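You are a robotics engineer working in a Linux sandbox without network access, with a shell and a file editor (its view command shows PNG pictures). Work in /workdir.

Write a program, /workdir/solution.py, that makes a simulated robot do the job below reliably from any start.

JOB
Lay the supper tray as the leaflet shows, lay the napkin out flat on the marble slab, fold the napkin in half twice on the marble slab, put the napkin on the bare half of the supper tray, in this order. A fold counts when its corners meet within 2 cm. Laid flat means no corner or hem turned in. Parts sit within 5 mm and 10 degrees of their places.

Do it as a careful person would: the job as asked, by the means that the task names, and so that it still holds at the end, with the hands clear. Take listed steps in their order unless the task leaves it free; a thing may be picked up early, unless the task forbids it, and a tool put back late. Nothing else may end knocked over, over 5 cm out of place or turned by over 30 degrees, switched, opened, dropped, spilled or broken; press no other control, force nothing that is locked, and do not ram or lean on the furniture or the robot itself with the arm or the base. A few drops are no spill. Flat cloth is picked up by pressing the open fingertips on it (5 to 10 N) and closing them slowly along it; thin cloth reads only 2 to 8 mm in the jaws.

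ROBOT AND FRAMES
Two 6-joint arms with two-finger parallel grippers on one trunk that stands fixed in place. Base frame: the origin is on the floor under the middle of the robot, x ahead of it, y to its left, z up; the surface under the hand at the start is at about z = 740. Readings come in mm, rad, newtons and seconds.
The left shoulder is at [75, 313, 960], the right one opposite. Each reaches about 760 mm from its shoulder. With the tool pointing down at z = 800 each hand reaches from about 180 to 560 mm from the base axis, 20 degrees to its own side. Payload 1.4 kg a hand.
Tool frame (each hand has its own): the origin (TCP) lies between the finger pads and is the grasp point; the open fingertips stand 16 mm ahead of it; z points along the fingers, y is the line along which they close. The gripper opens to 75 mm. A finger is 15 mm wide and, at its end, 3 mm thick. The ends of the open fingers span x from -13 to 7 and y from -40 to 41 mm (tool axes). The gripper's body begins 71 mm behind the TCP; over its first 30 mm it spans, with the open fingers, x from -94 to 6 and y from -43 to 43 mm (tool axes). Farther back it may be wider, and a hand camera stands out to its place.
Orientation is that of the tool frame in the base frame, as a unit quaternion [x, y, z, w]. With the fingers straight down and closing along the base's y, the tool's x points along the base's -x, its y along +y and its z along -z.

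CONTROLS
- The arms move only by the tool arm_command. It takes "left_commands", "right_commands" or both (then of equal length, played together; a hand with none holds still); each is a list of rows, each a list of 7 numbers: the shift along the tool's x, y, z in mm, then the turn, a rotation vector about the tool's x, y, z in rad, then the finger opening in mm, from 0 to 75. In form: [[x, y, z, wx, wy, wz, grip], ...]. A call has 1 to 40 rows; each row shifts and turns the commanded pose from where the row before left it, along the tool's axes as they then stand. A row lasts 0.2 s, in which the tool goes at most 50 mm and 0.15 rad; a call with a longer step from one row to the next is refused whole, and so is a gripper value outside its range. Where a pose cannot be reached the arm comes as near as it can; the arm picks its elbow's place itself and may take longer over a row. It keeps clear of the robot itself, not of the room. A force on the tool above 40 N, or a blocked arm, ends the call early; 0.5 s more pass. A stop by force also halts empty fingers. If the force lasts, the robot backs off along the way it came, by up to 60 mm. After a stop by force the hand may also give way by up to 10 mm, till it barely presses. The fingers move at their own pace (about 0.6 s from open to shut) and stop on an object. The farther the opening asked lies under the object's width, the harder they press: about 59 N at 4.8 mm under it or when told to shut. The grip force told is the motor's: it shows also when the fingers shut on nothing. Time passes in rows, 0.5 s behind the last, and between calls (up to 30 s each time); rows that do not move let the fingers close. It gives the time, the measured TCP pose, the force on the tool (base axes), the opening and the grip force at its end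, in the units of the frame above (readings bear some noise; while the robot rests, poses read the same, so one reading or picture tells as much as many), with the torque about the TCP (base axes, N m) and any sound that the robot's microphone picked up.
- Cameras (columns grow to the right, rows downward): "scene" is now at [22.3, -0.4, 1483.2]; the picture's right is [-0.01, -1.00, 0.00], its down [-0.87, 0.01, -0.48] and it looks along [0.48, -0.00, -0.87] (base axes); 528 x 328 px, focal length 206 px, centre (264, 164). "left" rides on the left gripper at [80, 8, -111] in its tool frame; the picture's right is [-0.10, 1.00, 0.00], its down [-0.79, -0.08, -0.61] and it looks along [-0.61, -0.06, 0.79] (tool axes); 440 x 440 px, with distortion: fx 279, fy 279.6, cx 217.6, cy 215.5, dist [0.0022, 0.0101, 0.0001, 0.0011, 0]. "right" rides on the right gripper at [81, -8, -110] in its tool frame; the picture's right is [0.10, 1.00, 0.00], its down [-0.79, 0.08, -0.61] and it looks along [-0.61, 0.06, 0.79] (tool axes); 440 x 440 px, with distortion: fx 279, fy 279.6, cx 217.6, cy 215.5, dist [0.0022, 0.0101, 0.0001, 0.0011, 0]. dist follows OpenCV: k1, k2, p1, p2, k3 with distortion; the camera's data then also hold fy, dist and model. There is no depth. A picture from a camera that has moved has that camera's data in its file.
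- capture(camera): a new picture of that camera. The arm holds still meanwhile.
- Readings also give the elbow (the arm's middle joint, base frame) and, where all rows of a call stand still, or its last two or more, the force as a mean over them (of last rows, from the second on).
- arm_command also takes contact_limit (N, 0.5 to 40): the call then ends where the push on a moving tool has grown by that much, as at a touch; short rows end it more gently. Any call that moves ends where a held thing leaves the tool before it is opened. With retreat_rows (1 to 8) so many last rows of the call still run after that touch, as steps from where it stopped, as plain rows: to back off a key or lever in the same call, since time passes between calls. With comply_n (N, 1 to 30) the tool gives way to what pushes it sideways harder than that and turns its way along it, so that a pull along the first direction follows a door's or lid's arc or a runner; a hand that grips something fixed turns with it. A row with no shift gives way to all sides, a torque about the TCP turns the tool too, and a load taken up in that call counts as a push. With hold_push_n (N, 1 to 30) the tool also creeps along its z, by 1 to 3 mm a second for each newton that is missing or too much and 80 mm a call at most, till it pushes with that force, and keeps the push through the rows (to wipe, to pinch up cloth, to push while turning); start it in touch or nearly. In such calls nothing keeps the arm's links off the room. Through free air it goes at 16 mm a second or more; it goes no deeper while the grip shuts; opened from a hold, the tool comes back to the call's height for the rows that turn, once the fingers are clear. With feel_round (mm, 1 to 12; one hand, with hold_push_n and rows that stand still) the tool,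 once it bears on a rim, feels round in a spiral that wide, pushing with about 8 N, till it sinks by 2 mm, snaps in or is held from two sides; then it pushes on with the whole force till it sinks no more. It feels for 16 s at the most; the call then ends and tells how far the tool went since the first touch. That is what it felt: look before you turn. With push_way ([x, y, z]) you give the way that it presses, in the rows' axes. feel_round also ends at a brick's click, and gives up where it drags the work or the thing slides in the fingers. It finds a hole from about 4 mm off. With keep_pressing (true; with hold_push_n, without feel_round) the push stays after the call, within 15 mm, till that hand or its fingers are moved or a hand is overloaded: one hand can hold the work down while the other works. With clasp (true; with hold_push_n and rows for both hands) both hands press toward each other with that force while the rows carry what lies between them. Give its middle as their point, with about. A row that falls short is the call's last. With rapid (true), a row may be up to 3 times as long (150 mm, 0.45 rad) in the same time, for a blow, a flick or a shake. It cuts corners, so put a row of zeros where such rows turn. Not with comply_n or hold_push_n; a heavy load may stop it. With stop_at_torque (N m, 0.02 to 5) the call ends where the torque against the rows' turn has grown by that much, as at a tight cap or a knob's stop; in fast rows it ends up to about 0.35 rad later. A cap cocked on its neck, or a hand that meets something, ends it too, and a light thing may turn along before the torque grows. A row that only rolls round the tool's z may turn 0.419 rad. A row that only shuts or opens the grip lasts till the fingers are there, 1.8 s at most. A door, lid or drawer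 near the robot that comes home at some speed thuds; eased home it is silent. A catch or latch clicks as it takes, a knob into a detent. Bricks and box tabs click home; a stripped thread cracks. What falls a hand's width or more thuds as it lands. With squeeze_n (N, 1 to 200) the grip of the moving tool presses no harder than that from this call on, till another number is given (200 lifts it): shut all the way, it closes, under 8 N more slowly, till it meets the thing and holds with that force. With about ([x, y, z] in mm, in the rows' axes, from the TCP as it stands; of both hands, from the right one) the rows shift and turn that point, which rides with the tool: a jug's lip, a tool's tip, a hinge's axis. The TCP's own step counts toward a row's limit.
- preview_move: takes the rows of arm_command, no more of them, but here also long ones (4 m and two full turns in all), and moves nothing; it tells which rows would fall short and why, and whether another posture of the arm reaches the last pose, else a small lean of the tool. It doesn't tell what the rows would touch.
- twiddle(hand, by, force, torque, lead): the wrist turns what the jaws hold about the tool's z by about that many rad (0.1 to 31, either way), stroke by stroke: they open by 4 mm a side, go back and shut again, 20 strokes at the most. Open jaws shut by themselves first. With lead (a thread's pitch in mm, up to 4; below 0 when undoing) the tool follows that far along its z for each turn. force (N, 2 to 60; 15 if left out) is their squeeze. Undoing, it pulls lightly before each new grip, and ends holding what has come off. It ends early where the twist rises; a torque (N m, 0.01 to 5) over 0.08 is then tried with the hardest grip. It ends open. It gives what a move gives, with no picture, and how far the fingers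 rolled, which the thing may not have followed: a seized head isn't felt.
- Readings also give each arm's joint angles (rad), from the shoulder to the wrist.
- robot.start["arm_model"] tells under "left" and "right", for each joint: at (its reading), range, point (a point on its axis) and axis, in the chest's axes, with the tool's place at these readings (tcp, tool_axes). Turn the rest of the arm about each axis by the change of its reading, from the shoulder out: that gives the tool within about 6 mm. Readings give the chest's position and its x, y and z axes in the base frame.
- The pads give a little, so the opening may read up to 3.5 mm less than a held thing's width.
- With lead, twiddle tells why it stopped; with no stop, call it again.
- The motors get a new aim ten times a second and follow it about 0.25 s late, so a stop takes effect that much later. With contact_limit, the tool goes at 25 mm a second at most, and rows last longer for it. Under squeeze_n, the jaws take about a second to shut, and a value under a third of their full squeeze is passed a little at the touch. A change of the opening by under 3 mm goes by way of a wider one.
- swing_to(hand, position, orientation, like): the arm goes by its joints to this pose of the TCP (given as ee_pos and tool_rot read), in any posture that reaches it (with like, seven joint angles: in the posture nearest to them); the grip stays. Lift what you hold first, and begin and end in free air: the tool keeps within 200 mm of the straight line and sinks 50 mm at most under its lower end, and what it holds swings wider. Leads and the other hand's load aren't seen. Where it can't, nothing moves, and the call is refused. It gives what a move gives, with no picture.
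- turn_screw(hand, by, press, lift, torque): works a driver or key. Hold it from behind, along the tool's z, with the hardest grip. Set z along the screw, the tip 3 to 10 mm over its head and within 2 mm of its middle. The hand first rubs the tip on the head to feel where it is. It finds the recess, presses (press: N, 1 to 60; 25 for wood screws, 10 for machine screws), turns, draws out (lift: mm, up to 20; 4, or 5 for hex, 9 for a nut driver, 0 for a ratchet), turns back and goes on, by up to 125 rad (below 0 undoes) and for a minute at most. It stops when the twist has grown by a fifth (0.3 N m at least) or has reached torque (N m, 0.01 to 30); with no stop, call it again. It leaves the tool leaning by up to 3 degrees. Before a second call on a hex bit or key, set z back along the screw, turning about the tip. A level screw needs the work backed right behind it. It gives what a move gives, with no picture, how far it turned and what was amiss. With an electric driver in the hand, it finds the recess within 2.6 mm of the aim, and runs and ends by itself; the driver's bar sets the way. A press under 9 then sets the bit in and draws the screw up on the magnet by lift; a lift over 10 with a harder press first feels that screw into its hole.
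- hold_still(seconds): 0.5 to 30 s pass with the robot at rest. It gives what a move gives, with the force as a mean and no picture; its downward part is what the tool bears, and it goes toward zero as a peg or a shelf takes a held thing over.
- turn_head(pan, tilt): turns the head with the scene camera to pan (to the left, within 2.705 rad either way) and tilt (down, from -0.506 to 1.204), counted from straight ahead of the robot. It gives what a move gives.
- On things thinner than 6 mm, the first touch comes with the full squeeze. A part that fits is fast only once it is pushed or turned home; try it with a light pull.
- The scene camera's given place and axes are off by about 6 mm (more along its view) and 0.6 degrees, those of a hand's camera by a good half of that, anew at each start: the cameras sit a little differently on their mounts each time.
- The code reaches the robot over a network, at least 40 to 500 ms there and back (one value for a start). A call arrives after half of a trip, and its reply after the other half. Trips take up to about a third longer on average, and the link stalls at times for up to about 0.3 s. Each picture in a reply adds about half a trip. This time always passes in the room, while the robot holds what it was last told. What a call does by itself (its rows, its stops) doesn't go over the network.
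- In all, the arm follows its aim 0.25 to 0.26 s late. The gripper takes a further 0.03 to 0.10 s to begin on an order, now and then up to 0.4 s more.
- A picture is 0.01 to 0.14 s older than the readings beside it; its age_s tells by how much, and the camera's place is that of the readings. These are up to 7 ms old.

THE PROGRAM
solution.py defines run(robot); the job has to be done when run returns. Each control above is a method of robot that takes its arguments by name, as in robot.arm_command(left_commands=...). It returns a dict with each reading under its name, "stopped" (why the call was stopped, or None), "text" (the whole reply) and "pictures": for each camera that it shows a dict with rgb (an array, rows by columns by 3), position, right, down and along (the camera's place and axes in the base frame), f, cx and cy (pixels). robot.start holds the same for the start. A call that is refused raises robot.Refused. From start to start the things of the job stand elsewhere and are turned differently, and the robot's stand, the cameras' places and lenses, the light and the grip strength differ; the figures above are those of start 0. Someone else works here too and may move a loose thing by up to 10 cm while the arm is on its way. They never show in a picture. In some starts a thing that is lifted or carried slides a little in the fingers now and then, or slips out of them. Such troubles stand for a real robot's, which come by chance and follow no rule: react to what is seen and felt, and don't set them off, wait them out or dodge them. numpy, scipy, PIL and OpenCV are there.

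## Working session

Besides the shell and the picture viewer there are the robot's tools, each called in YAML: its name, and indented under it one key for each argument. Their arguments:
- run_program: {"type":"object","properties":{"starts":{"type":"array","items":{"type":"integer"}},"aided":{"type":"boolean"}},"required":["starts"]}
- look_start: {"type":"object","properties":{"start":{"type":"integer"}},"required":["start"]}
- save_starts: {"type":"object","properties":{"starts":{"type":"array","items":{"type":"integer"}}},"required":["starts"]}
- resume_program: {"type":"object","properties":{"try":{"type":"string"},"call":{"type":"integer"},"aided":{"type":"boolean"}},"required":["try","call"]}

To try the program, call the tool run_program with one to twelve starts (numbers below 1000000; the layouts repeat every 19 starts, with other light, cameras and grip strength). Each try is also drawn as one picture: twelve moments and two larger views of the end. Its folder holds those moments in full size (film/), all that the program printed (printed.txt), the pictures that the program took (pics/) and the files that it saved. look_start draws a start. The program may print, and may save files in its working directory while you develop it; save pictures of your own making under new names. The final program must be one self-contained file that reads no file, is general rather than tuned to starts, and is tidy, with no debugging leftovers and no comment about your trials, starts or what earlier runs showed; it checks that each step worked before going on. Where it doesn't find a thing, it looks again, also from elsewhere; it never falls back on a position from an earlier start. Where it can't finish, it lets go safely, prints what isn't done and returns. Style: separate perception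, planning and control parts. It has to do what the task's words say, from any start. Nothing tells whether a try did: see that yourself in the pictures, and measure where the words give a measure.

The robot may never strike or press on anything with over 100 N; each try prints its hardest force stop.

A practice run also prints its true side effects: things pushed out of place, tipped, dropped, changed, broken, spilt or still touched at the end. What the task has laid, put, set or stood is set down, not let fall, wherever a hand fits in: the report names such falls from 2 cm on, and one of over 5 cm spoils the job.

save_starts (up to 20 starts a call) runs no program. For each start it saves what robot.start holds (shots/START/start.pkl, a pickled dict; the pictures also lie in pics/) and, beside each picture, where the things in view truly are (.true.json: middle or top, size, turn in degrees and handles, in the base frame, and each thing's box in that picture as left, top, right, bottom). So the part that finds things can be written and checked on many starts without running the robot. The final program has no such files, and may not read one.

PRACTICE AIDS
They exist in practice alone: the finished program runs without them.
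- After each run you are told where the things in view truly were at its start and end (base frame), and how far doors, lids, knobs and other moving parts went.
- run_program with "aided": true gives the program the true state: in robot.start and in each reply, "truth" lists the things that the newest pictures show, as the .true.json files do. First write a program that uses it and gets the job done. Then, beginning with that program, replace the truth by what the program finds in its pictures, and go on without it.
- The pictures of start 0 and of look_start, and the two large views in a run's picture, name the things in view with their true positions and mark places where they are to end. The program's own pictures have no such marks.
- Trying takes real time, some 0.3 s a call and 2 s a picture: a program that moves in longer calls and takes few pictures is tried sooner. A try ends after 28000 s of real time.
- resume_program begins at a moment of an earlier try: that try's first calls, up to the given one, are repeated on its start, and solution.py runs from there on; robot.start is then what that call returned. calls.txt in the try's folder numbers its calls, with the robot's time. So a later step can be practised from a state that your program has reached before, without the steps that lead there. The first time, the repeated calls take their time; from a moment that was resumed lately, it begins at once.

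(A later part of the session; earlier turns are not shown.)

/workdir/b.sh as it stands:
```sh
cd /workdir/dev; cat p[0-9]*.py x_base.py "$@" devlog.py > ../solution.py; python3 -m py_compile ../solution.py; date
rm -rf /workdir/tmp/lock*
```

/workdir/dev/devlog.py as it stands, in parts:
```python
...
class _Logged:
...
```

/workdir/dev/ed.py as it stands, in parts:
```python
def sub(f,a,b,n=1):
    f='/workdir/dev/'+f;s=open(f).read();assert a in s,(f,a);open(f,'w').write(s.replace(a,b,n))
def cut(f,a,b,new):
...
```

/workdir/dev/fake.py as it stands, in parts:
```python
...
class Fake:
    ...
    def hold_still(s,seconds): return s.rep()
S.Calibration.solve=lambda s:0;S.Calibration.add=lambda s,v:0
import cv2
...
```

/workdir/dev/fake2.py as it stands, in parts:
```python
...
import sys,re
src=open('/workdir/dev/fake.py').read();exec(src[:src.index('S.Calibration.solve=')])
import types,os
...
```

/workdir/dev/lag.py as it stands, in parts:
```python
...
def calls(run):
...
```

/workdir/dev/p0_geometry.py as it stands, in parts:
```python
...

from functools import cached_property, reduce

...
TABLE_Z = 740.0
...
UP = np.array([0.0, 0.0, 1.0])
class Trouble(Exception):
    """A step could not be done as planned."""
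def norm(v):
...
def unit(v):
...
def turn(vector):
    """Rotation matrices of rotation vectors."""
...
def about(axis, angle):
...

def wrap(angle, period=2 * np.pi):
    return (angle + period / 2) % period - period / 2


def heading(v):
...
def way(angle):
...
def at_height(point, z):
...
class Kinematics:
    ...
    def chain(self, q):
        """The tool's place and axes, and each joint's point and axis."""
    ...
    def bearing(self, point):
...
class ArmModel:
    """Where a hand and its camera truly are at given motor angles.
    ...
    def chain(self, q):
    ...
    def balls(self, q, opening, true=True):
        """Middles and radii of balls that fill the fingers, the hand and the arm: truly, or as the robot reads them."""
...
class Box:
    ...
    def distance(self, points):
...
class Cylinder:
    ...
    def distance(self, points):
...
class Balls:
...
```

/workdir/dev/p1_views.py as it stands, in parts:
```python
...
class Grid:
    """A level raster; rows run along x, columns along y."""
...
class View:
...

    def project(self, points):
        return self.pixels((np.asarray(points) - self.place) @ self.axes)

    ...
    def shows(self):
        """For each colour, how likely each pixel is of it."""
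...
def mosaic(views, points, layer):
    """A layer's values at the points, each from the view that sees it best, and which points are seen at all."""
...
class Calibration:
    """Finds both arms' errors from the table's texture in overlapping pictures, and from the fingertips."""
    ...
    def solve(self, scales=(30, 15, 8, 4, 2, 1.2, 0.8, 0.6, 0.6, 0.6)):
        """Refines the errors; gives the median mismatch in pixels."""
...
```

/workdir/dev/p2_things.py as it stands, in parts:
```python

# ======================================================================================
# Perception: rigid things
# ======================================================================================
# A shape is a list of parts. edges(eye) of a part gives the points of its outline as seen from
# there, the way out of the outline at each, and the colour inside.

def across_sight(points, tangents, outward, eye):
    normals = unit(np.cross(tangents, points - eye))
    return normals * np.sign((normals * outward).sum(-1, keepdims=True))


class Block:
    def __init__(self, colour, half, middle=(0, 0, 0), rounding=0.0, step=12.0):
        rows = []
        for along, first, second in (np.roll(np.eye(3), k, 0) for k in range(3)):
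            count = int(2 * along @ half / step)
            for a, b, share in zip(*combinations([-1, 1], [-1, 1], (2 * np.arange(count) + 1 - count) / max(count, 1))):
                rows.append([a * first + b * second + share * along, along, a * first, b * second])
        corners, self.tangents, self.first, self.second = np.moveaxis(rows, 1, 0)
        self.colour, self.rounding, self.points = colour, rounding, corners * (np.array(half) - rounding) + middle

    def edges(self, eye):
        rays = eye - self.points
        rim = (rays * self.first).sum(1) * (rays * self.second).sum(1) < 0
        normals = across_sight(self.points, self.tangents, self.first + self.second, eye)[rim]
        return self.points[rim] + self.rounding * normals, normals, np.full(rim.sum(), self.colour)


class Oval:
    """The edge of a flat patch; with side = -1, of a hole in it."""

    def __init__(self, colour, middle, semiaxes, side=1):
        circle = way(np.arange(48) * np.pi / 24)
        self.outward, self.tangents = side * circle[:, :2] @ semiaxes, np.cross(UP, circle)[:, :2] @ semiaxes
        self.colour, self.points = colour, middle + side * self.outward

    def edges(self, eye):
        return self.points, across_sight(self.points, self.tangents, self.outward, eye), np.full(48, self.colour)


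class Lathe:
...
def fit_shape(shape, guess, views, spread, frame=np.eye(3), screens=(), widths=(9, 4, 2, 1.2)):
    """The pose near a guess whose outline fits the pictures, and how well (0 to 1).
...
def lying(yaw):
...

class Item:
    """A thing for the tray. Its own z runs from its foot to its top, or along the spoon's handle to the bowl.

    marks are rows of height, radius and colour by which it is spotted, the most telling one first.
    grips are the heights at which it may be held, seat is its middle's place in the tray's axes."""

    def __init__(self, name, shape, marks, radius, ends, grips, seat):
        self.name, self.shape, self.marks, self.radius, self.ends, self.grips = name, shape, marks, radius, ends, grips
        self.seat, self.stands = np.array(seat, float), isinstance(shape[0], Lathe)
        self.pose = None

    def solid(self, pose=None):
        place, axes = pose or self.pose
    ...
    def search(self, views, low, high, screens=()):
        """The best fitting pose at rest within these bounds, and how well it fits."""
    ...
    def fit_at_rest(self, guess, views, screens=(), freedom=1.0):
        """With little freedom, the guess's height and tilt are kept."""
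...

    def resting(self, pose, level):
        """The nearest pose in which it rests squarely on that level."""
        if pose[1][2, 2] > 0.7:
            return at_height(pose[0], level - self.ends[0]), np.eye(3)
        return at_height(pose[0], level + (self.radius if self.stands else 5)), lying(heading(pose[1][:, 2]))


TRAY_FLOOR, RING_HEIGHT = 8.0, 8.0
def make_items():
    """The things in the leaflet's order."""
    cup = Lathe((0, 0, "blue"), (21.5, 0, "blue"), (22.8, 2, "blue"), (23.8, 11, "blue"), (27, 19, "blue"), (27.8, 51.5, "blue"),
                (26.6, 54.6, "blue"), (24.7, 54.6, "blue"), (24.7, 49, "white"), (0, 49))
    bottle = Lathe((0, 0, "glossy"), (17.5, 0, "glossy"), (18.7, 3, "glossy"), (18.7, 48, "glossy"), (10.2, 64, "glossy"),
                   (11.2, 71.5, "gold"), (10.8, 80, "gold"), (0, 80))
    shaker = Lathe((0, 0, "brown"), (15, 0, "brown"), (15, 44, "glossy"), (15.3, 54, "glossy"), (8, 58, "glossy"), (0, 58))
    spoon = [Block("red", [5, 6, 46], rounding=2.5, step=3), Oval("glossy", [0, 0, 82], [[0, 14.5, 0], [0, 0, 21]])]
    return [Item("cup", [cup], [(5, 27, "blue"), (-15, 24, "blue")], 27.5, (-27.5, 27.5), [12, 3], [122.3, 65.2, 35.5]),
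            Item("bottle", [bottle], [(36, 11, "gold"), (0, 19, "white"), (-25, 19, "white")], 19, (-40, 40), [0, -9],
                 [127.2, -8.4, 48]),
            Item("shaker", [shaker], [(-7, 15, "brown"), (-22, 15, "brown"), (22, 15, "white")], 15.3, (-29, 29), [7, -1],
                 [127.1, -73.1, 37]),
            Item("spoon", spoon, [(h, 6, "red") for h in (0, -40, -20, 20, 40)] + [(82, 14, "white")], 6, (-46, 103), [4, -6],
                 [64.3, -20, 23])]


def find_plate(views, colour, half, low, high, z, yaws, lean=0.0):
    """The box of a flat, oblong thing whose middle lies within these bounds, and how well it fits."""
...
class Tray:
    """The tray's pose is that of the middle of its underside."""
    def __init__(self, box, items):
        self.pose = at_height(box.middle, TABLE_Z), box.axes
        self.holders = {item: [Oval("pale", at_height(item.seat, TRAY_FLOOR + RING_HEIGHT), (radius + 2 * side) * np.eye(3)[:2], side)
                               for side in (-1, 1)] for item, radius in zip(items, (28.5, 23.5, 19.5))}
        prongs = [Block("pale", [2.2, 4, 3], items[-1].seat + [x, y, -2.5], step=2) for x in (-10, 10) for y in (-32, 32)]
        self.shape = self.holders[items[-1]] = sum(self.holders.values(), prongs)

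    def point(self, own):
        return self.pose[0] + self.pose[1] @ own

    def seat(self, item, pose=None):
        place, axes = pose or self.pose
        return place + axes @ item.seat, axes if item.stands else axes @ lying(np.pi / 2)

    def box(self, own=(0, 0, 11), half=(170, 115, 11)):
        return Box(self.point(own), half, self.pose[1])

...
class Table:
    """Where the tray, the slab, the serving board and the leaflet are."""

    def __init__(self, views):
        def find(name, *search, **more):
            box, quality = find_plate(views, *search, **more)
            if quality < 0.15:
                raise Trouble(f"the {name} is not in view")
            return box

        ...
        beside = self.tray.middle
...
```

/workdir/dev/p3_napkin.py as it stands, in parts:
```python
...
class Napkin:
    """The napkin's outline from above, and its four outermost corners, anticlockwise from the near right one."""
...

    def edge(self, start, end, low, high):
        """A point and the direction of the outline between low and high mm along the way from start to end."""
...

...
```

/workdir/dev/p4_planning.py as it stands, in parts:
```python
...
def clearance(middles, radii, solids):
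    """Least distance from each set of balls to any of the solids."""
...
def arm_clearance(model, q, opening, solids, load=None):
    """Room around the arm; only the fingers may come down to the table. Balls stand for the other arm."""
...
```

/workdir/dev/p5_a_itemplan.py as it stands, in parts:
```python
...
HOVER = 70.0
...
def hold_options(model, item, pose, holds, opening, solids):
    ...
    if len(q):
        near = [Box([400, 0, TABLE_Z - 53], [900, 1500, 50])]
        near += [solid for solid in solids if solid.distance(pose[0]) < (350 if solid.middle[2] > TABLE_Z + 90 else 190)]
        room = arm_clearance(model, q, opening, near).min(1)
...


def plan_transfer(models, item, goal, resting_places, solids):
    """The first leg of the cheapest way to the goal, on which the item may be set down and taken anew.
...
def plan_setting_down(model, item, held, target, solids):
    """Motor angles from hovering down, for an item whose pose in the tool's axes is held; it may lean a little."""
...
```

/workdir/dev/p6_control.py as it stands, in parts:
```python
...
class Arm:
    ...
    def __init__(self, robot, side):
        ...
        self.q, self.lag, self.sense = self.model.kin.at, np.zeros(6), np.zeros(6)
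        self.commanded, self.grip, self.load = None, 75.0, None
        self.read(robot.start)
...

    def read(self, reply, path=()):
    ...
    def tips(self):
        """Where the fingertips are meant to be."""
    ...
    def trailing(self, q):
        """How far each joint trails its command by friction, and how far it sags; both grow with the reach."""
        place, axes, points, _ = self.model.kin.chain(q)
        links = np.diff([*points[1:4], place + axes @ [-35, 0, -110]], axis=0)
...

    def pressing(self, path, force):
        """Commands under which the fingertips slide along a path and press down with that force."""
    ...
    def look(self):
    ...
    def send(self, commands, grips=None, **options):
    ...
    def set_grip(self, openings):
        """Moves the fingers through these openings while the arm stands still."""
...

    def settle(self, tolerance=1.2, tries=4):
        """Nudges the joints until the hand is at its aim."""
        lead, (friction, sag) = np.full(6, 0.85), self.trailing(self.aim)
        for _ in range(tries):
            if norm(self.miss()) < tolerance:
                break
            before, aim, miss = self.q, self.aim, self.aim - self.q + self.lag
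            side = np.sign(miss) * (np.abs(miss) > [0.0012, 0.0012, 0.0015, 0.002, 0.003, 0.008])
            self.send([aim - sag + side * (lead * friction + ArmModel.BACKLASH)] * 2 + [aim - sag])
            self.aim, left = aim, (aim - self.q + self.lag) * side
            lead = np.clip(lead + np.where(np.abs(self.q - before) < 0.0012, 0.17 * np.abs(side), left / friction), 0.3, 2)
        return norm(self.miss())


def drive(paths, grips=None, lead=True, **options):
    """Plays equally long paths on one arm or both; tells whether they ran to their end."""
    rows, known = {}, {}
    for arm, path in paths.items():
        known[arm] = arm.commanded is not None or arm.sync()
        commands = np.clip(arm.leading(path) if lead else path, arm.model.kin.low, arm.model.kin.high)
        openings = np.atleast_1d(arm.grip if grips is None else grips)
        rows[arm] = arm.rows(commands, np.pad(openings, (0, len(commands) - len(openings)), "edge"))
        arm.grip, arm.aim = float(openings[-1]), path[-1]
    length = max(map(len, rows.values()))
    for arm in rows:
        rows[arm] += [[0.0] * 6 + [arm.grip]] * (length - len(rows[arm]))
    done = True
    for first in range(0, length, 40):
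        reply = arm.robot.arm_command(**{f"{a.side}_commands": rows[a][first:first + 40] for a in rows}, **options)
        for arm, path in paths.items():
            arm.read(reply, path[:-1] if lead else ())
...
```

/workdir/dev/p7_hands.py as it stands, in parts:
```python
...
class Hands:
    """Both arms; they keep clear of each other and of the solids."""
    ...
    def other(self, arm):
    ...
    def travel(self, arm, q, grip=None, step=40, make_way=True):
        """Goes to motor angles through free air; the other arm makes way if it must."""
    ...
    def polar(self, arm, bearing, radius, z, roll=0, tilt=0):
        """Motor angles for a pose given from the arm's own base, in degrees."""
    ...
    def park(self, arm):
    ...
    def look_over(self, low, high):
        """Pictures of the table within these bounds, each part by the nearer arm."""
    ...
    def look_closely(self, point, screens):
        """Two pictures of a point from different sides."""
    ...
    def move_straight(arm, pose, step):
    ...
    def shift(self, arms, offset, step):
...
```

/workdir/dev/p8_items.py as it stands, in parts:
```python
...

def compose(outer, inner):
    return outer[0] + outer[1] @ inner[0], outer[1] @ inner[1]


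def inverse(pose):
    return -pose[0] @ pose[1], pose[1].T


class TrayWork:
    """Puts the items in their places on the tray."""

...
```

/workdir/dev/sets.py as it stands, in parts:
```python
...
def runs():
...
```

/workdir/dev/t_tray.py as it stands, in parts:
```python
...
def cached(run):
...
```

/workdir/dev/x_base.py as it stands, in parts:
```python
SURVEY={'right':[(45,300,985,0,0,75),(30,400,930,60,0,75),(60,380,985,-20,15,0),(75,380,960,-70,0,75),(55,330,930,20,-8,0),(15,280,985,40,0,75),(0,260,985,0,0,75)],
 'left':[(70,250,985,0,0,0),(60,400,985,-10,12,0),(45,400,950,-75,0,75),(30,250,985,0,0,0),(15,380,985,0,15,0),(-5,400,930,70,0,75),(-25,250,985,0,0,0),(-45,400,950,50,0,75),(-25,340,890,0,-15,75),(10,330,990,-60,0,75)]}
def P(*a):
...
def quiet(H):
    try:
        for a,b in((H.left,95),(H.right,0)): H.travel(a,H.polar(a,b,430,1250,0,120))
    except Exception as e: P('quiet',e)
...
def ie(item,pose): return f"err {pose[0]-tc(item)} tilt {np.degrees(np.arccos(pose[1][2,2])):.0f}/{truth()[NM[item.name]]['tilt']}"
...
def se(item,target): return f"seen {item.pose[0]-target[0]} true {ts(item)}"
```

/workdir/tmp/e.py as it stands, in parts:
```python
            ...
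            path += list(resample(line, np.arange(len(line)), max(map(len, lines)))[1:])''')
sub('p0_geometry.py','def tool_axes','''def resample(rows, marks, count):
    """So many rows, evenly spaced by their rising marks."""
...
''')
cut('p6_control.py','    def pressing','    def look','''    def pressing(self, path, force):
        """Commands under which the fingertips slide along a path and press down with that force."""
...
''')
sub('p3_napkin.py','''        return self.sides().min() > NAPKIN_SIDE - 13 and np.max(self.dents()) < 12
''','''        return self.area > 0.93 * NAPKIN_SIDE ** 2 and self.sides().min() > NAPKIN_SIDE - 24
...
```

```bash
cd /workdir && export OMP_NUM_THREADS=1 && python3 - <<'EOF'
import sys;sys.path.insert(0,'dev')
from ed import *
f='p0_geometry.py'
sub(f,'def wrap(angle','''def compose(outer, inner):
    """A pose is a place and axes."""
    return outer[0] + outer[1] @ inner[0], outer[1] @ inner[1]


def inverse(pose):
    return -pose[0] @ pose[1], pose[1].T


def wrap(angle''')
f='p2_things.py'
sub(f,'''seat is its middle's place in the tray's axes."""''','''seat is its middle's place in the tray's axes, weight is in N."""''')
sub(f,'grips, seat):','grips, seat, weight):');sub(f,'self.seat, self.stands = np.array(seat, float), ','self.seat, self.weight, self.stands = np.array(seat, float), weight, ')
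sub(f,'65.2, 35.5])','65.2, 35.5], 2)');sub(f,'-8.4, 48])','-8.4, 48], 1)');sub(f,'-73.1, 37])','-73.1, 37], 0.5)');sub(f,'-20, 23])','-20, 23], 0.2)')
sub(f,'''    def resting(self''','''    def settled(self, pose, views, levels, screens):
        """Its pose at rest on one of the levels, unless the pictures plainly show it leaning or raised."""
        pose, quality = self.fit_at_rest(pose, views, screens)
        square = [self.fit_at_rest(self.resting(pose, level), views, screens, 0.1) for level in levels]
        return max([(pose, 0.85 * quality), *square], key=lambda result: result[1])[0]

    def resting(self''')
cut(f,'        self.holders = {','    def point(','''        self.shape = [Oval("pale", at_height(item.seat, TRAY_FLOOR + RING_HEIGHT), (radius + 2 * side) * np.eye(3)[:2], side)
                      for item, radius in zip(items, (28.5, 23.5, 19.5)) for side in (-1, 1)]
        self.shape += [Block("pale", [2.2, 4, 3], items[-1].seat + [x, y, -2.7], step=2) for x in (-10, 10) for y in (-32, 32)]

    def refit(self, views, screens):
        """Renews the pose by the rings and rests; tells whether they are there."""
        pose, quality = fit_shape(self.shape, (at_height(self.pose[0], TABLE_Z), self.pose[1]), views,
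                                  [8, 8, 1, 1e-4, 1e-4, 0.02], screens=screens, widths=(12, 6, 2.5, 1.2))
        self.pose = pose if quality > 0.2 else self.pose
        self.quality = quality  #D
        return quality > 0.2

''')
cut(f,'    def seat(self','    def box(','''    def seat(self, item):
        return compose(self.pose, (item.seat, np.eye(3) if item.stands else lying(np.pi / 2)))

''')
sub(f,'Where the tray, the slab, the serving board and the leaflet are.','Where the tray, the slab, the serving board, the leaflet and the wall are.')
s=open('dev/'+f).read().rstrip('\n')+'''
        points = Grid(beside + [-50, 330, 0], beside + [280, 900, 0], 5).points()
        wood, seen = mosaic(views, points, lambda view: view.shows["wood"])
        self.wall = Box(points[0, np.cumsum(((wood - 0.4) * seen).sum(0)).argmax()] + [0, 185, 0], [2000, 200, 2000])
        self.unknown = Box(self.tray.middle - [0, 830, 0], [600, 500, 160])     # other things stand beyond the tray

    def solids(self):
        return [self.leaflet, self.wall, self.unknown, Box(self.board.middle - 3 * UP, self.board.half, self.board.axes)]
'''
open('dev/'+f,'w').write(s)
sub('p5_a_itemplan.py','(350 if solid.middle[2] > TABLE_Z + 90 else 190)','(420 if max(solid.half) > 200 else 190)')
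f='p6_control.py'
sub(f,'self.commanded, self.grip, self.load = None, 75.0, None','self.commanded, self.grip, self.load, self.weight = None, 75.0, None, 0.0')
cut(f,'        place, axes, points, _ = self.model.kin.chain(q)','    def pressing','''        place, axes, points, joint_axes = self.model.kin.chain(q)
        links = np.diff([*points[1:4], place + axes @ [-35, 0, -110]], axis=0)
        levers = np.r_[1, links @ way(self.model.kin.bearing(points[3])) / 300]
        friction = [0.45, levers @ [0.78, 1.06, 0.46, 0.77], levers @ [0.44, 0, 0.76, 0.4], 1.24, 1.17, 0.98]
        sag = np.radians([0, levers @ [0.3, 0.2, -0.16, -0.42], 0.2, 0, 0, 0])
        sag += np.cross(joint_axes, (place - points) / 1000) @ (-self.weight * UP) / self.STIFFNESS
        return self.wear * np.radians(np.maximum(friction, 0.4)), sag

''')
cut(f,'    def settle(self','def drive(','''    def settle(self, tolerance=1.2, tries=4):
        """Nudges the joints until the hand is at its aim."""
        self.nudge(lambda q: self.aim if norm(self.miss()) > tolerance else None, tries)

    def steer(self, point, goal):
        """Nudges the wrist alone until a point, given in the tool's axes, is right above the goal."""
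        def wanted(q):
            place, axes, points, joint_axes = self.model.chain(q)
            place = place + axes @ point
            turns = np.linalg.solve(np.cross(joint_axes, place - points)[3:5, :2].T, (goal - place)[:2])
            return q + np.r_[0, 0, 0, np.clip(turns, -0.04, 0.04), 0] if norm((goal - place)[:2]) > 0.7 else None

        self.nudge(wanted, 5)
        self.aim = self.q - self.lag

    def nudge(self, wanted, tries):
        """Gives the joints short pushes toward wanted(q), harder ones where they stick, until that is None."""
        lead, (friction, sag), aim = np.full(6, 0.85), self.trailing(self.aim), self.aim
        for _ in range(tries):
            before, goal = self.q, wanted(self.q - self.lag)
            if goal is None:
                break
            miss = goal - self.q + self.lag
            side = np.sign(miss) * (np.abs(miss) > [0.0012, 0.0012, 0.0015, 0.0015, 0.002, 0.008])
            self.send([goal - sag + side * (lead * friction + ArmModel.BACKLASH)] * 2 + [goal - sag])
            self.aim, left = aim, (goal - self.q + self.lag) * side
            lead = np.clip(lead + np.where(np.abs(self.q - before) < 0.0012, 0.17 * np.abs(side), left / friction), 0.3, 2)


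''')
open('dev/p8_items.py','w').write('''

# ======================================================================================
# The job: the tray
# ======================================================================================

class TrayWork:
    """Puts the items in their places on the tray."""

    SURE = 0.25     # an outline that fits this well is the thing

    def __init__(self, hands, table, views):
        self.hands, self.table, self.items = hands, table, make_items()
        self.tray, self.held = Tray(table.tray, self.items), None
        self.bounds = [130, table.tray.middle[1] - 250], [table.slab.middle[0] + 300, table.wall.middle[1] - 190]
        for item in self.items:
            pose, quality = item.search(views, *self.bounds)
            item.pose = pose if quality > 0.8 * self.SURE else None
        self.napkin = Napkin(views, table.slab.middle, self.tray.box()).box()
        self.note_solids()

    def others(self, item=None):
        return [other.solid() for other in self.items if other is not item and other.pose]

    def note_solids(self, but=None):
        self.hands.solids = [*self.others(but), *self.tray.solids(), *self.table.solids()]
        if self.napkin and all(self.napkin.distance(solid.middle) > 5 for solid in self.others()):
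            self.hands.solids.append(self.napkin)

    def level(self, point):
        """The height of what bears things at that point."""
        decks = [(self.table.board, 10.0), (self.tray.box(), TRAY_FLOOR)]
        return TABLE_Z + sum(height for box, height in decks if box.distance(at_height(point, TABLE_Z + 5)) < 0)

    def resting_places(self, item, origin):
        """Flat, free spots on which the item can be set down for a new grip."""
        slab, board = self.table.slab, self.table.board
        spots = [self.tray.point([-45, 20, 0]), board.middle + board.axes @ [40, 0, 0], origin,
                 *(slab.middle + [[-80, 130, 0], [60, 135, 0], [130, 0, 0], [60, -150, 0]]), self.tray.point([-80, 60, 0])]
        spots = [at_height(spot, self.level(spot)) for spot in spots]
        around = [solid for solid in (self.napkin, self.table.leaflet, *self.others(item), *self.tray.solids()[:6]) if solid]
        rim = (item.ends[1] if item.stands else 60) * way(np.arange(8) * np.pi / 4)
        return [spot for spot in spots if clearance(spot[None] + 20 * UP, norm(rim[0]), around) > 10
                and all(self.level(point) == spot[2] for point in spot + rim)]

    def find_tray(self):
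        hands = self.hands
        for _ in range(2):
            views = hands.look_closely(self.tray.point([105, 0, 16]), [])
            if self.tray.refit(views, self.others()):
                return self.note_solids()
            middle = self.tray.pose[0]
            views = hands.look_over(middle - 230, middle + 230)
            box, quality = find_plate(views, "tray", [170, 115, 11], middle - 130, middle + 130, TABLE_Z + 11, range(-30, 31, 5))
            self.tray = Tray(box, self.items) if quality > 0.15 else self.tray
        raise Trouble("the tray's rings are not in view")

    def find(self, item):
        """Looks closely where the item was; failing that around there, and then everywhere."""
        screens, was = self.others(item), item.pose[0] if item.pose else self.table.board.middle
        for reach in (0, 170, 2000):
            if reach:
                low, high = np.maximum(was[:2] - reach, self.bounds[0]), np.minimum(was[:2] + reach, self.bounds[1])
                pose, quality = item.search(self.hands.look_over(low, high), low, high, screens)
                item.pose = pose if quality > 0.6 * self.SURE else None
            for _ in range(2 if item.pose else 0):
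                self.note_solids()
                views = self.hands.look_closely(item.solid().middle, screens)
                pose, quality = item.search(views, item.pose[0] - 130, item.pose[0] + 130, screens)
                P("found", item.name, round(quality, 2), pose and ie(item, pose))  #D
                if quality < self.SURE:
                    break
                moved, levels = norm(pose[0] - item.pose[0]), self.level(pose[0]) + np.array([0] if item.stands else [0, 10])
                item.pose = item.settled(pose, views, levels, screens)
                if moved < 50:
                    return views
        raise Trouble(f"the {item.name} is not in view")

    def is_seated(self, item, views):
        if norm(item.pose[0] - self.tray.seat(item)[0]) > 25:
            return False
        for view in views:      # each picture is tied to the tray, so that the arm's play drops out
            known = self.tray.pose
            self.tray.refit([view], self.others())
            if view is not views[0]:
                view.shift(known[0] + known[1] @ item.seat - self.tray.point(item.seat))
                self.tray.pose = known
        seat = self.tray.seat(item)
        item.pose = item.settled(item.pose, views, [seat[0][2] - item.resting(seat, 0)[0][2]], self.others(item))
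        miss = item.pose[0] - seat[0]
        P("seated?", item.name, se(item, seat), item.pose[1][:, 2] * 57)  #D
        return norm(miss[:2]) < (4.5 if item.stands else 3.6) and miss[2] < 3.5 and item.pose[1][:, 2] @ seat[1][:, 2] > np.cos(0.08)

    def take(self, arm, item, opening, stops):
        hands = self.hands
        hands.travel(arm, stops[0], opening)
        pose, quality = item.fit_at_rest(item.pose, [arm.look()], self.others(item), 0.1)
        P("hover", round(quality, 2), ie(item, pose))  #D
        if quality < 0.5 * self.SURE or norm(pose[0] - item.pose[0]) > 8:
            raise Trouble(f"the {item.name} has been moved")
        place, axes = arm.model.pose(stops[-1])
        hands.move_straight(arm, (place + at_height(pose[0] - item.pose[0], 0), axes), 9)
        arm.settle(1.5, 3)
        arm.set_grip(np.r_[np.arange(opening - 4, 2 * item.radius - 4, -4), 0, 0])
        P("shut", arm.opening, arm.miss())  #D
        if not self.holds(arm, item):
            raise Trouble(f"the fingers missed the {item.name}")
        view = arm.look()
        gripped = compose(view.tool, between_fingers(compose(inverse(view.tool), pose)))
        self.held = compose(inverse(view.tool), item.fit_at_rest(gripped, [view], self.others(item), 0.05)[0])
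        self.note_solids(but=item)
        arm.load = Balls(self.held[0] + np.outer(np.linspace(*item.ends, 6), self.held[1][:, 2]), max(item.radius, 12))
        arm.weight = item.weight
        hands.move_straight(arm, arm.model.pose(stops[0]), 10)
        self.see_held(arm, item)

    @staticmethod
    def holds(arm, item):
        return arm.holds() and -6 < arm.opening - 2 * item.radius < 4

    def see_held(self, arm, item, with_tray=False):
        """Renews the item's pose, for it may have slid, and gives that pose in the tool's axes."""
        if not self.holds(arm, item):
            raise Trouble(f"the {item.name} slipped")
        view = arm.look()
        item.pose, slid = item.fit_in_hand(self.held, view, self.others(item))
        held = compose(inverse(view.tool), item.pose)
        self.held = held if slid else self.held
        if with_tray and not self.tray.refit([view], self.others()) and arm.tips()[2] > TABLE_Z + HOVER:
            raise Trouble("the tray has been moved")
        P("seat" if with_tray else "held", "SLID" * slid, se(item, self.tray.seat(item)) + f" q {self.tray.quality:.2f}" if with_tray else ie(item, item.pose), held[0], held[1][0, 2] * 57.3 // 1)  #D
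        return held

    def bring(self, arm, held, target, height, step):
        """Moves the held item to that height above the target, and rights it as far as the arm can."""
        for share in (1, 0.5, 0):
            axes = turn(share * np.cross(arm.axes() @ held[1][:, 2], target[1][:, 2])) @ arm.axes()
            q, good = arm.model.solve(target[0] + np.outer([height, -3], UP) - axes @ held[0], axes, 0)
            if good.all() and arm_clearance(arm.model, q, arm.opening, self.hands.solids).min() > -2:
                break
        self.hands.move_straight(arm, arm.model.pose(q[0]), step)

    def set_down(self, arm, item, target):
        self.hands.travel(arm, plan_setting_down(arm.model, item, self.held, target, self.hands.solids)[0], step=28)
        self.bring(arm, self.see_held(arm, item), target, 14, 7)
        self.bring(arm, self.see_held(arm, item), target, -2, 3)
        item.pose = compose(arm.pose(), self.held)

    def seat(self, arm, item):
        """Lowers the item into its holder by sight; where it lands on the rim, it is lifted and tried again."""
        hands, tray = self.hands, self.tray
        hands.travel(arm, plan_setting_down(arm.model, item, self.held, tray.seat(item), hands.solids)[0], step=28)
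        held = self.see_held(arm, item, with_tray=True)
        self.bring(arm, held, tray.seat(item), 28, 7)
        held, drift, low_end = self.see_held(arm, item, with_tray=True), 0, item.ends[0] * item.stands
        for aside in ((0, 0), (0, 0), (2, 0), (-2, 0), (0, 2), (0, -2), (4, 0), (-4, 0)):
            self.bring(arm, held, tray.seat(item), 13, 4)
            held = self.see_held(arm, item, with_tray=True)
            foot, goal = held[0] + low_end * held[1][:, 2], tray.seat(item)[0] + arm.axes()[:, :2] @ aside * (1 if item.stands else 0.5)
            arm.steer(foot, goal - drift)
            hands.shift([arm], (tray.seat(item)[0][2] - 2 - compose(arm.pose(), held)[0][2]) * UP, 3)
            held = self.see_held(arm, item, with_tray=True)
            P("down", se(item, tray.seat(item)))  #D
            if item.pose[0][2] - tray.seat(item)[0][2] < 4:
                return
            drift = np.clip(drift + 0.5 * (item.pose[0] + low_end * item.pose[1][:, 2] - goal), -2, 2)
            hands.shift([arm], 16 * UP, 4)
        raise Trouble(f"the {item.name} doesn't go into its holder")

    def put_aside(self, arm, item, origin):
        """Sets a held item down wherever that can be done."""
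        if arm.tips()[2] < TABLE_Z + HOVER:
            self.hands.shift([arm], 50 * UP, 8)
        for spot in sorted(self.resting_places(item, origin[0]), key=lambda spot: norm(spot - arm.tips())):
            for axes in (compose(arm.pose(), self.held)[1], origin[1]):
                with suppress(Trouble):
                    return self.set_down(arm, item, item.resting((spot, axes), spot[2]))
        self.set_down(arm, item, origin)

    def release(self, arm):
        arm.load, arm.weight, self.held = None, 0.0, None
        arm.set_grip(np.minimum(arm.opening + np.array([4, 8, 12, 12]), 75))
        self.note_solids()
        if arm.tips()[2] < TABLE_Z + HOVER:
            closing = arm.axes()[:, 1]
            self.hands.shift([arm], HOVER * unit(UP - closing[2] * closing), 10)

    def move(self, item):
        """Takes the item to its seat, or to a place from which it can be taken there."""
        hands, origin, goal = self.hands, item.pose, self.tray.seat(item)
        self.note_solids(but=item)
        number, opening, stops, target = plan_transfer([arm.model for arm in hands.both], item, goal,
                                                       self.resting_places(item, origin[0]), hands.solids)
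        arm = hands.both[number]
        P("PLAN", item.name, arm.side, opening, target is goal, target[0], target[1][:, 2], arm.model.pose(stops[-1])[1][2])  #D
        self.note_solids()
        hands.park(hands.other(arm))
        try:
            self.take(arm, item, opening, stops)
            if target is goal:
                self.seat(arm, item)
            else:
                self.set_down(arm, item, target)
        except Trouble:
            if self.held and self.holds(arm, item):
                self.put_aside(arm, item, origin)
            elif self.held:
                item.pose = item.resting(compose(arm.pose(), self.held), TABLE_Z)
            raise
        finally:
            self.release(arm)

    def lay(self, item):
        reason = "it doesn't stay there"
        for _ in range(9):
            try:
                if self.is_seated(item, self.find(item)):
                    return
                self.move(item)
            except Trouble as trouble:
                P("TROUBLE", trouble, [a.stopped for a in self.hands.both])  #D
                reason = trouble
                self.find_tray()
        raise Trouble(f"the {item.name} is not in its place: {reason}")
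''')
sub('p0_geometry.py','from functools','from contextlib import suppress\nfrom functools')
sub('p1_views.py','    def project(self','''    def shift(self, offset):
        self.place, self.tool = self.place + offset, (self.tool[0] + offset, self.tool[1])

    def project(self''')
sub('p2_things.py','    def settled(self','''    def fit_in_hand(self, held, view, screens):
        """Its pose, given the one that it had in the tool's axes, and whether it has plainly slid from that."""
        guess, frame = compose(view.tool, held), about(UP, heading(view.tool[1][:, 1]) - np.pi / 2)
        kept, quality = fit_shape(self.shape, guess, [view], [1, 0.5, 0.3, 0.005, 0.006, 0.005], frame, screens, (6, 3, 1.2))
        pose, better = fit_shape(self.shape, guess, [view], [2, 0.5, 6, 0.01, 0.2, 0.01], frame, screens, (18, 10, 5, 2.5, 1.2))
        return (pose, True) if better > 1.15 * quality + 0.03 else (kept, False)

    def settled(self''')
sub('p2_things.py','class Item:','''def between_fingers(held):
    """What the closing fingers make of an item's pose in the tool's axes."""
    axis = held[1][:, 2]
    return held[0] * [1, 0, 1], turn(np.cross(axis, unit(axis * [1, 0, 1]))) @ held[1]


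class Item:''')
sub('p3_napkin.py','    def edge(self','''    def box(self):
        return Box((self.hull.min(0) + self.hull.max(0)) / 2, np.ptp(self.hull, axis=0) / 2 + [-10, -10, 55])

    def edge(self''')
sub('x_base.py',"((H.left,95),(H.right,0))","((H.left,20),(H.right,0))")
sub('x_base.py',"(60,400,985,-10,12,0),(45,400,950,-75,0,75)","(52,370,985,-10,12,0),(40,390,950,-75,0,75)")
EOF
cat > dev/t_plan2.py <<'EOF'
# dry run of the item control code from the perceived survey of logged runs
import sys,time
src=open('/workdir/dev/fake.py').read();exec(src[:src.index('S.Calibration.solve=')])
sys.path.insert(0,'/workdir/dev');import t_tray,vw;t_tray.S=vw.S=S
os.makedirs(f'/workdir/tmp/d{sys.argv[1]}',exist_ok=True);os.chdir(f'/workdir/tmp/d{sys.argv[1]}');np.set_printoptions(precision=1,suppress=True)
R_={int(r[9:])%19:r for r in t_tray.runs()};fs,se=S.fit_shape,S.Item.search
S.TrayWork.holds=staticmethod(lambda a,i:True);S.ie=S.se=lambda *a:''
for n in map(int,sys.argv[1:]):
    S.fit_shape,S.Item.search=fs,se;t0=time.time()
    get,K=t_tray.cached(R_[n]);V=[get(k) for k in K if k<=37];open('out.txt','w');S.DEV=S._Logged(Fake(int(R_[n][9:])));H=S.Hands(S.DEV);H.right.model,H.left.model=V[0].model,V[-1].model
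    W=S.TrayWork(H,S.Table(V),V)
    S.fit_shape=lambda shape,guess,v,sp,*a,**k:(guess,.6+guess[0][2]/1e4);S.Item.search=lambda s,*a,**k:(s.pose,.6);W.find_tray()
    for it in W.items:
        try: W.lay(it)
        except S.Trouble as e: print(e)
    L=[l.split() for l in open('out.txt')];print(n,S.DEV.calls(),round(time.time()-t0),*[f"{l[2][:2]}{l[3][0].upper()}{' '.join(l).split('[')[-1].split()[0]}" for l in L if l[1]=='PLAN'],[' '.join(l[2:-2]) for l in L if 'TROUB' in l[1]][:2],flush=True)
print(max((lambda m,r:(m[:,1]+r).max())(*H.left.model.balls(H.polar(H.left,*p[:5]),75)) for p in S.SURVEY['left']))
EOF
sh b.sh x_items.py; python3 dev/t_plan2.py 8 9 0 1 2 3 4 5 & python3 dev/t_plan2.py 13 7 10 11 14 15 17 18; wait
```

```text
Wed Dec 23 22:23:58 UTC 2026
the cup is not in its place: the cup doesn't go into its holder
the bottle is not in its place: it doesn't stay there
the spoon is not in its place: it doesn't stay there
8 1565 64 cuL-0.5 cuR0. cuR0. cuR-0.1 cuR-0.1 cuR-0.1 cuR-0.1 cuR-0.1 cuR-0.1 boL0.4 boR0. boR0. boR0. boR0. boR0. boR0. boR0. boR0. shL-0.1 shR0. spL-0.3 spR-0. spR0.1 spR0.1 spR0.1 spR0.1 spR0.1 spR0.1 spR0.1 ["the cup doesn't go into its holder", "the cup doesn't go into its holder"]
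the cup is not in its place: the cup doesn't go into its holder
the bottle is not in its place: the bottle doesn't go into its holder
the spoon is not in its place: it doesn't stay there
13 2318 66 cuL-0.4 cuR-0.1 cuR-0.1 cuR-0.1 cuR-0.1 cuR-0.1 cuR-0.1 cuR-0.1 cuR-0.1 boL-0.5 boL-0.5 boL-0.5 boL-0.5 boL-0.5 boL-0.5 boL-0.5 boL-0.5 boL-0.5 shL0. shR0. spL0. spL-0.4 spR0. spR0. spR0. spR0. spR0. spR0. spR0. ["the cup doesn't go into its holder", "the cup doesn't go into its holder"]
the cup is not in its place: the cup doesn't go into its holder
the bottle is not in its place: the bottle doesn't go into its holder
the spoon is not in its place: it doesn't stay there
7 1678 59 cuL-0.3 cuL-0.3 cuL-0.3 cuL-0.3 cuL-0.3 cuL-0.3 cuL-0.3 cuL-0.3 cuL-0.3 boL-0.4 boR-0.1 boR-0.1 boR-0.1 boR-0.1 boR-0.1 boR-0.1 boR-0.1 boR-0.1 shL-0.6 shR0. spL0. spR-0. spR0. spR0. spR0. spR0. spR0. spR0. spR0. ["the cup doesn't go into its holder", "the cup doesn't go into its holder"]
the cup is not in its place: the cup doesn't go into its holder
the bottle is not in its place: the bottle doesn't go into its holder
the shaker is not in its place: the shaker doesn't go into its holder
the spoon is not in its place: the spoon can't be taken where it is
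9 2436 64 cuL-0.5 cuL-0.5 cuL-0.5 cuL-0.5 cuL-0.5 cuL-0.5 cuL-0.5 cuL-0.6 cuL-0.5 boL0.4 boR-0.5 boR-0.5 boR-0.5 boR-0.5 boR-0.5 boR-0.5 boR-0.5 boR-0.5 shL-0.3 shL0.6 shR-0.4 shR-0.4 shR-0.4 shR-0.4 shR-0.4 shR-0.4 shR-0.4 ["the cup doesn't go into its holder", "the cup doesn't go into its holder"]
the cup is not in its place: the cup doesn't go into its holder
the bottle is not in its place: the bottle doesn't go into its holder
the spoon is not in its place: it doesn't stay there
10 1670 64 cuL-0.3 cuR-0.3 cuL-0.3 cuL-0.3 cuL-0.3 cuL-0.3 cuL-0.3 cuL-0.3 cuL-0.3 boL-0.5 boR-0.1 boR-0.1 boR-0.1 boR-0.1 boR-0.1 boR-0.1 boR-0.1 boR-0.1 shL-0.1 shR0. spL-0. spR-0. spR0. spR0. spR0. spR0. spR0. spR0. spR0. ["the cup doesn't go into its holder", "the cup doesn't go into its holder"]
the cup is not in its place: the cup doesn't go into its holder
the bottle is not in its place: the bottle doesn't go into its holder
the spoon is not in its place: it doesn't stay there
0 1671 63 cuL-0.5 cuR-0.1 cuR-0.1 cuR-0.3 cuR-0.3 cuR-0.3 cuR-0.3 cuR-0.3 cuR-0.3 boL-0.6 boR-0.1 boR-0.1 boR-0.1 boR-0.1 boR-0.1 boR-0.1 boR-0.1 boR-0.1 shL-0.1 shR0. spL-0.3 spR-0. spR0. spR0. spR0. spR0. spR0. spR0. spR0. ["the cup doesn't go into its holder", "the cup doesn't go into its holder"]
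the cup is not in its place: the cup doesn't go into its holder
the shaker is not in its place: it doesn't stay there
the spoon is not in its place: it doesn't stay there
1 1680 54 cuL-0.6 cuR-0.4 cuR-0.4 cuR-0.4 cuR-0.4 cuR-0.4 cuR-0.5 cuR-0.5 cuR-0.5 boL-0.7 boR-0.1 shL-0.1 shR-0.1 shR-0.1 shR-0.1 shR-0.1 shR-0.1 shR-0.1 shR-0.1 shR-0.1 spL-0.3 spR0. spR0.1 spR0.1 spR0.1 spR0.1 spR0.1 spR0.1 spR0.1 ["the cup doesn't go into its holder", "the cup doesn't go into its holder"]
the cup is not in its place: the cup doesn't go into its holder
the bottle is not in its place: the bottle doesn't go into its holder
the shaker is not in its place: it doesn't stay there
the spoon is not in its place: it doesn't stay there
11 1869 68 cuL-0.6 cuR-0.4 cuR-0.4 cuR-0.4 cuR-0.4 cuR-0.4 cuR-0.4 cuR-0.5 cuR-0.5 boL-0.7 boR-0.1 boR-0.3 boR-0.3 boR-0.3 boR-0.3 boR-0.3 boR-0.3 boR-0.3 shL-0.3 shR0.6 shR-0.1 shR-0.1 shR-0.1 shR-0.1 shR-0.1 shR-0.1 shR-0.1 spL-0.3 spR0. spR-0. spR-0. spR-0. spR-0. spR-0. spR-0. spR-0. ["the cup doesn't go into its holder", "the cup doesn't go into its holder"]
the cup is not in its place: the cup doesn't go into its holder
the bottle is not in its place: the bottle doesn't go into its holder
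the spoon is not in its place: it doesn't stay there
14 1670 66 cuL-0.1 cuL-0.1 cuL-0.1 cuL-0.1 cuL-0.1 cuL-0.1 cuL-0.1 cuL-0.1 cuL-0.1 boL-0.4 boR0.5 boR-0.1 boR-0.1 boR-0.1 boR-0.1 boR-0.1 boR-0.1 boR-0.1 shL-0.5 shR-0. spL0. spR-0. spR0. spR-0.1 spR0. spR-0.1 spR0. spR-0.1 spR0. ["the cup doesn't go into its holder", "the cup doesn't go into its holder"]
the cup is not in its place: the cup doesn't go into its holder
the bottle is not in its place: the bottle doesn't go into its holder
the shaker is not in its place: it doesn't stay there
the spoon is not in its place: it doesn't stay there
2 2460 89 cuL-0.3 cuR-0.8 cuR-0.7 cuR-0.7 cuR-0.7 cuR-0.7 cuR-0.7 cuR-0.7 cuR-0.7 boL-0.3 boR-0.1 boR-0.1 boR-0.1 boR-0.1 boR-0.1 boR-0.1 boR-0.1 boR-0.1 shL-0.4 shR-0.1 shR-0.1 shR-0.1 shR-0.1 shR-0.1 shR-0.1 shR-0.1 shR-0.1 spL0. spL-0.1 spR-0. spR-0. spR-0. spR-0. spR-0. spR-0. spR-0. ["the cup doesn't go into its holder", "the cup doesn't go into its holder"]
the cup is not in its place: the cup doesn't go into its holder
the bottle is not in its place: the bottle doesn't go into its holder
the spoon is not in its place: it doesn't stay there
15 1662 66 cuL-0.3 cuL-0.3 cuR-0.3 cuL-0.3 cuL-0.3 cuL-0.3 cuL-0.3 cuL-0.3 cuL-0.3 boL-0.1 boR0.5 boR-0.1 boR-0.1 boR-0.1 boR-0.1 boR-0.1 boR-0.1 boR-0.1 shL0. shR0. spL0. spR0. spR-0. spR-0. spR-0. spR-0. spR-0. spR-0. spR-0. ["the cup doesn't go into its holder", "the cup doesn't go into its holder"]
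the cup is not in its place: the cup doesn't go into its holder
the bottle is not in its place: the bottle doesn't go into its holder
the shaker is not in its place: the shaker doesn't go into its holder
the spoon is not in its place: it doesn't stay there
3 2538 77 cuL-0.5 cuL-0.3 cuL-0.3 cuL-0.3 cuL-0.3 cuL-0.3 cuL-0.3 cuL-0.3 cuL-0.3 boL-0.5 boR0.5 boR-0.4 boR-0.4 boR-0.4 boR-0.4 boR-0.4 boR-0.4 boR-0.4 shL-0.3 shL0.6 shR-0.3 shR-0.3 shR-0.3 shR-0.3 shR-0.3 shR-0.3 shR-0.3 spL-0. spL-0.3 spR-0.1 spR-0.1 spR-0.1 spR-0.1 spR-0.1 spR-0.1 spR-0.1 ["the cup doesn't go into its holder", "the cup doesn't go into its holder"]
the cup is not in its place: the cup doesn't go into its holder
the bottle is not in its place: the bottle doesn't go into its holder
the shaker is not in its place: it doesn't stay there
the spoon is not in its place: it doesn't stay there
17 1869 71 cuL-0.6 cuR-0.3 cuR-0.4 cuR-0.4 cuR-0.4 cuR-0.4 cuR-0.4 cuR-0.5 cuR-0.5 boL-0.7 boR-0.1 boR-0.1 boR-0.1 boR-0.1 boR-0.1 boR-0.1 boR-0.1 boR-0.1 shL-0.1 shR-0.1 shR-0.1 shR-0.1 shR-0.1 shR-0.1 shR-0.1 shR-0.1 shR-0.1 spL-0.3 spR-0. spR0. spR0. spR0. spR0. spR0. spR0. spR0. ["the cup doesn't go into its holder", "the cup doesn't go into its holder"]
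the cup is not in its place: the cup doesn't go into its holder
the bottle is not in its place: the bottle doesn't go into its holder
the shaker is not in its place: it doesn't stay there
the spoon is not in its place: it doesn't stay there
4 1869 80 cuL-0.3 cuL-0.3 cuL-0.3 cuL-0.3 cuL-0.3 cuL-0.3 cuL-0.3 cuL-0.3 cuL-0.3 boL-0.4 boR-0.1 boR-0.1 boR-0.1 boR-0.1 boR-0.1 boR-0.1 boR-0.1 boR-0.1 shL-0.3 shR0. shR0. shR0. shR0. shR0. shR0. shR0. shR0. spL0. spR-0. spR0. spR0. spR0. spR0. spR0. spR0. spR0. ["the cup doesn't go into its holder", "the cup doesn't go into its holder"]
the cup is not in its place: the cup doesn't go into its holder
the bottle is not in its place: the bottle doesn't go into its holder
the spoon is not in its place: it doesn't stay there
18 1670 71 cuL-0.3 cuL-0.3 cuL-0.3 cuL-0.3 cuL-0.3 cuL-0.3 cuL-0.3 cuL-0.3 cuL-0.3 boL-0.5 boR-0.1 boR-0.1 boR-0.1 boR-0.1 boR-0.1 boR-0.1 boR-0.1 boR-0.1 shL-0.1 shR0. spL0. spR0. spR0. spR0. spR0. spR0. spR0. spR0. spR0. ["the cup doesn't go into its holder", "the cup doesn't go into its holder"]
685.8763922189395
the cup is not in its place: the cup doesn't go into its holder
the bottle is not in its place: the bottle doesn't go into its holder
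the spoon is not in its place: it doesn't stay there
5 1670 67 cuL-0.4 cuL-0.4 cuL-0.4 cuL-0.4 cuR-0.4 cuL-0.4 cuR-0.4 cuL-0.4 cuR-0.4 boL-0.5 boR-0.1 boR-0.1 boR-0.1 boR-0.1 boR-0.1 boR-0.1 boR-0.1 boR-0.1 shL-0. shR-0. spL-0.1 spR0. spR-0. spR-0. spR-0. spR-0. spR-0. spR-0. spR-0. ["the cup doesn't go into its holder", "the cup doesn't go into its holder"]
685.8793917194791
```

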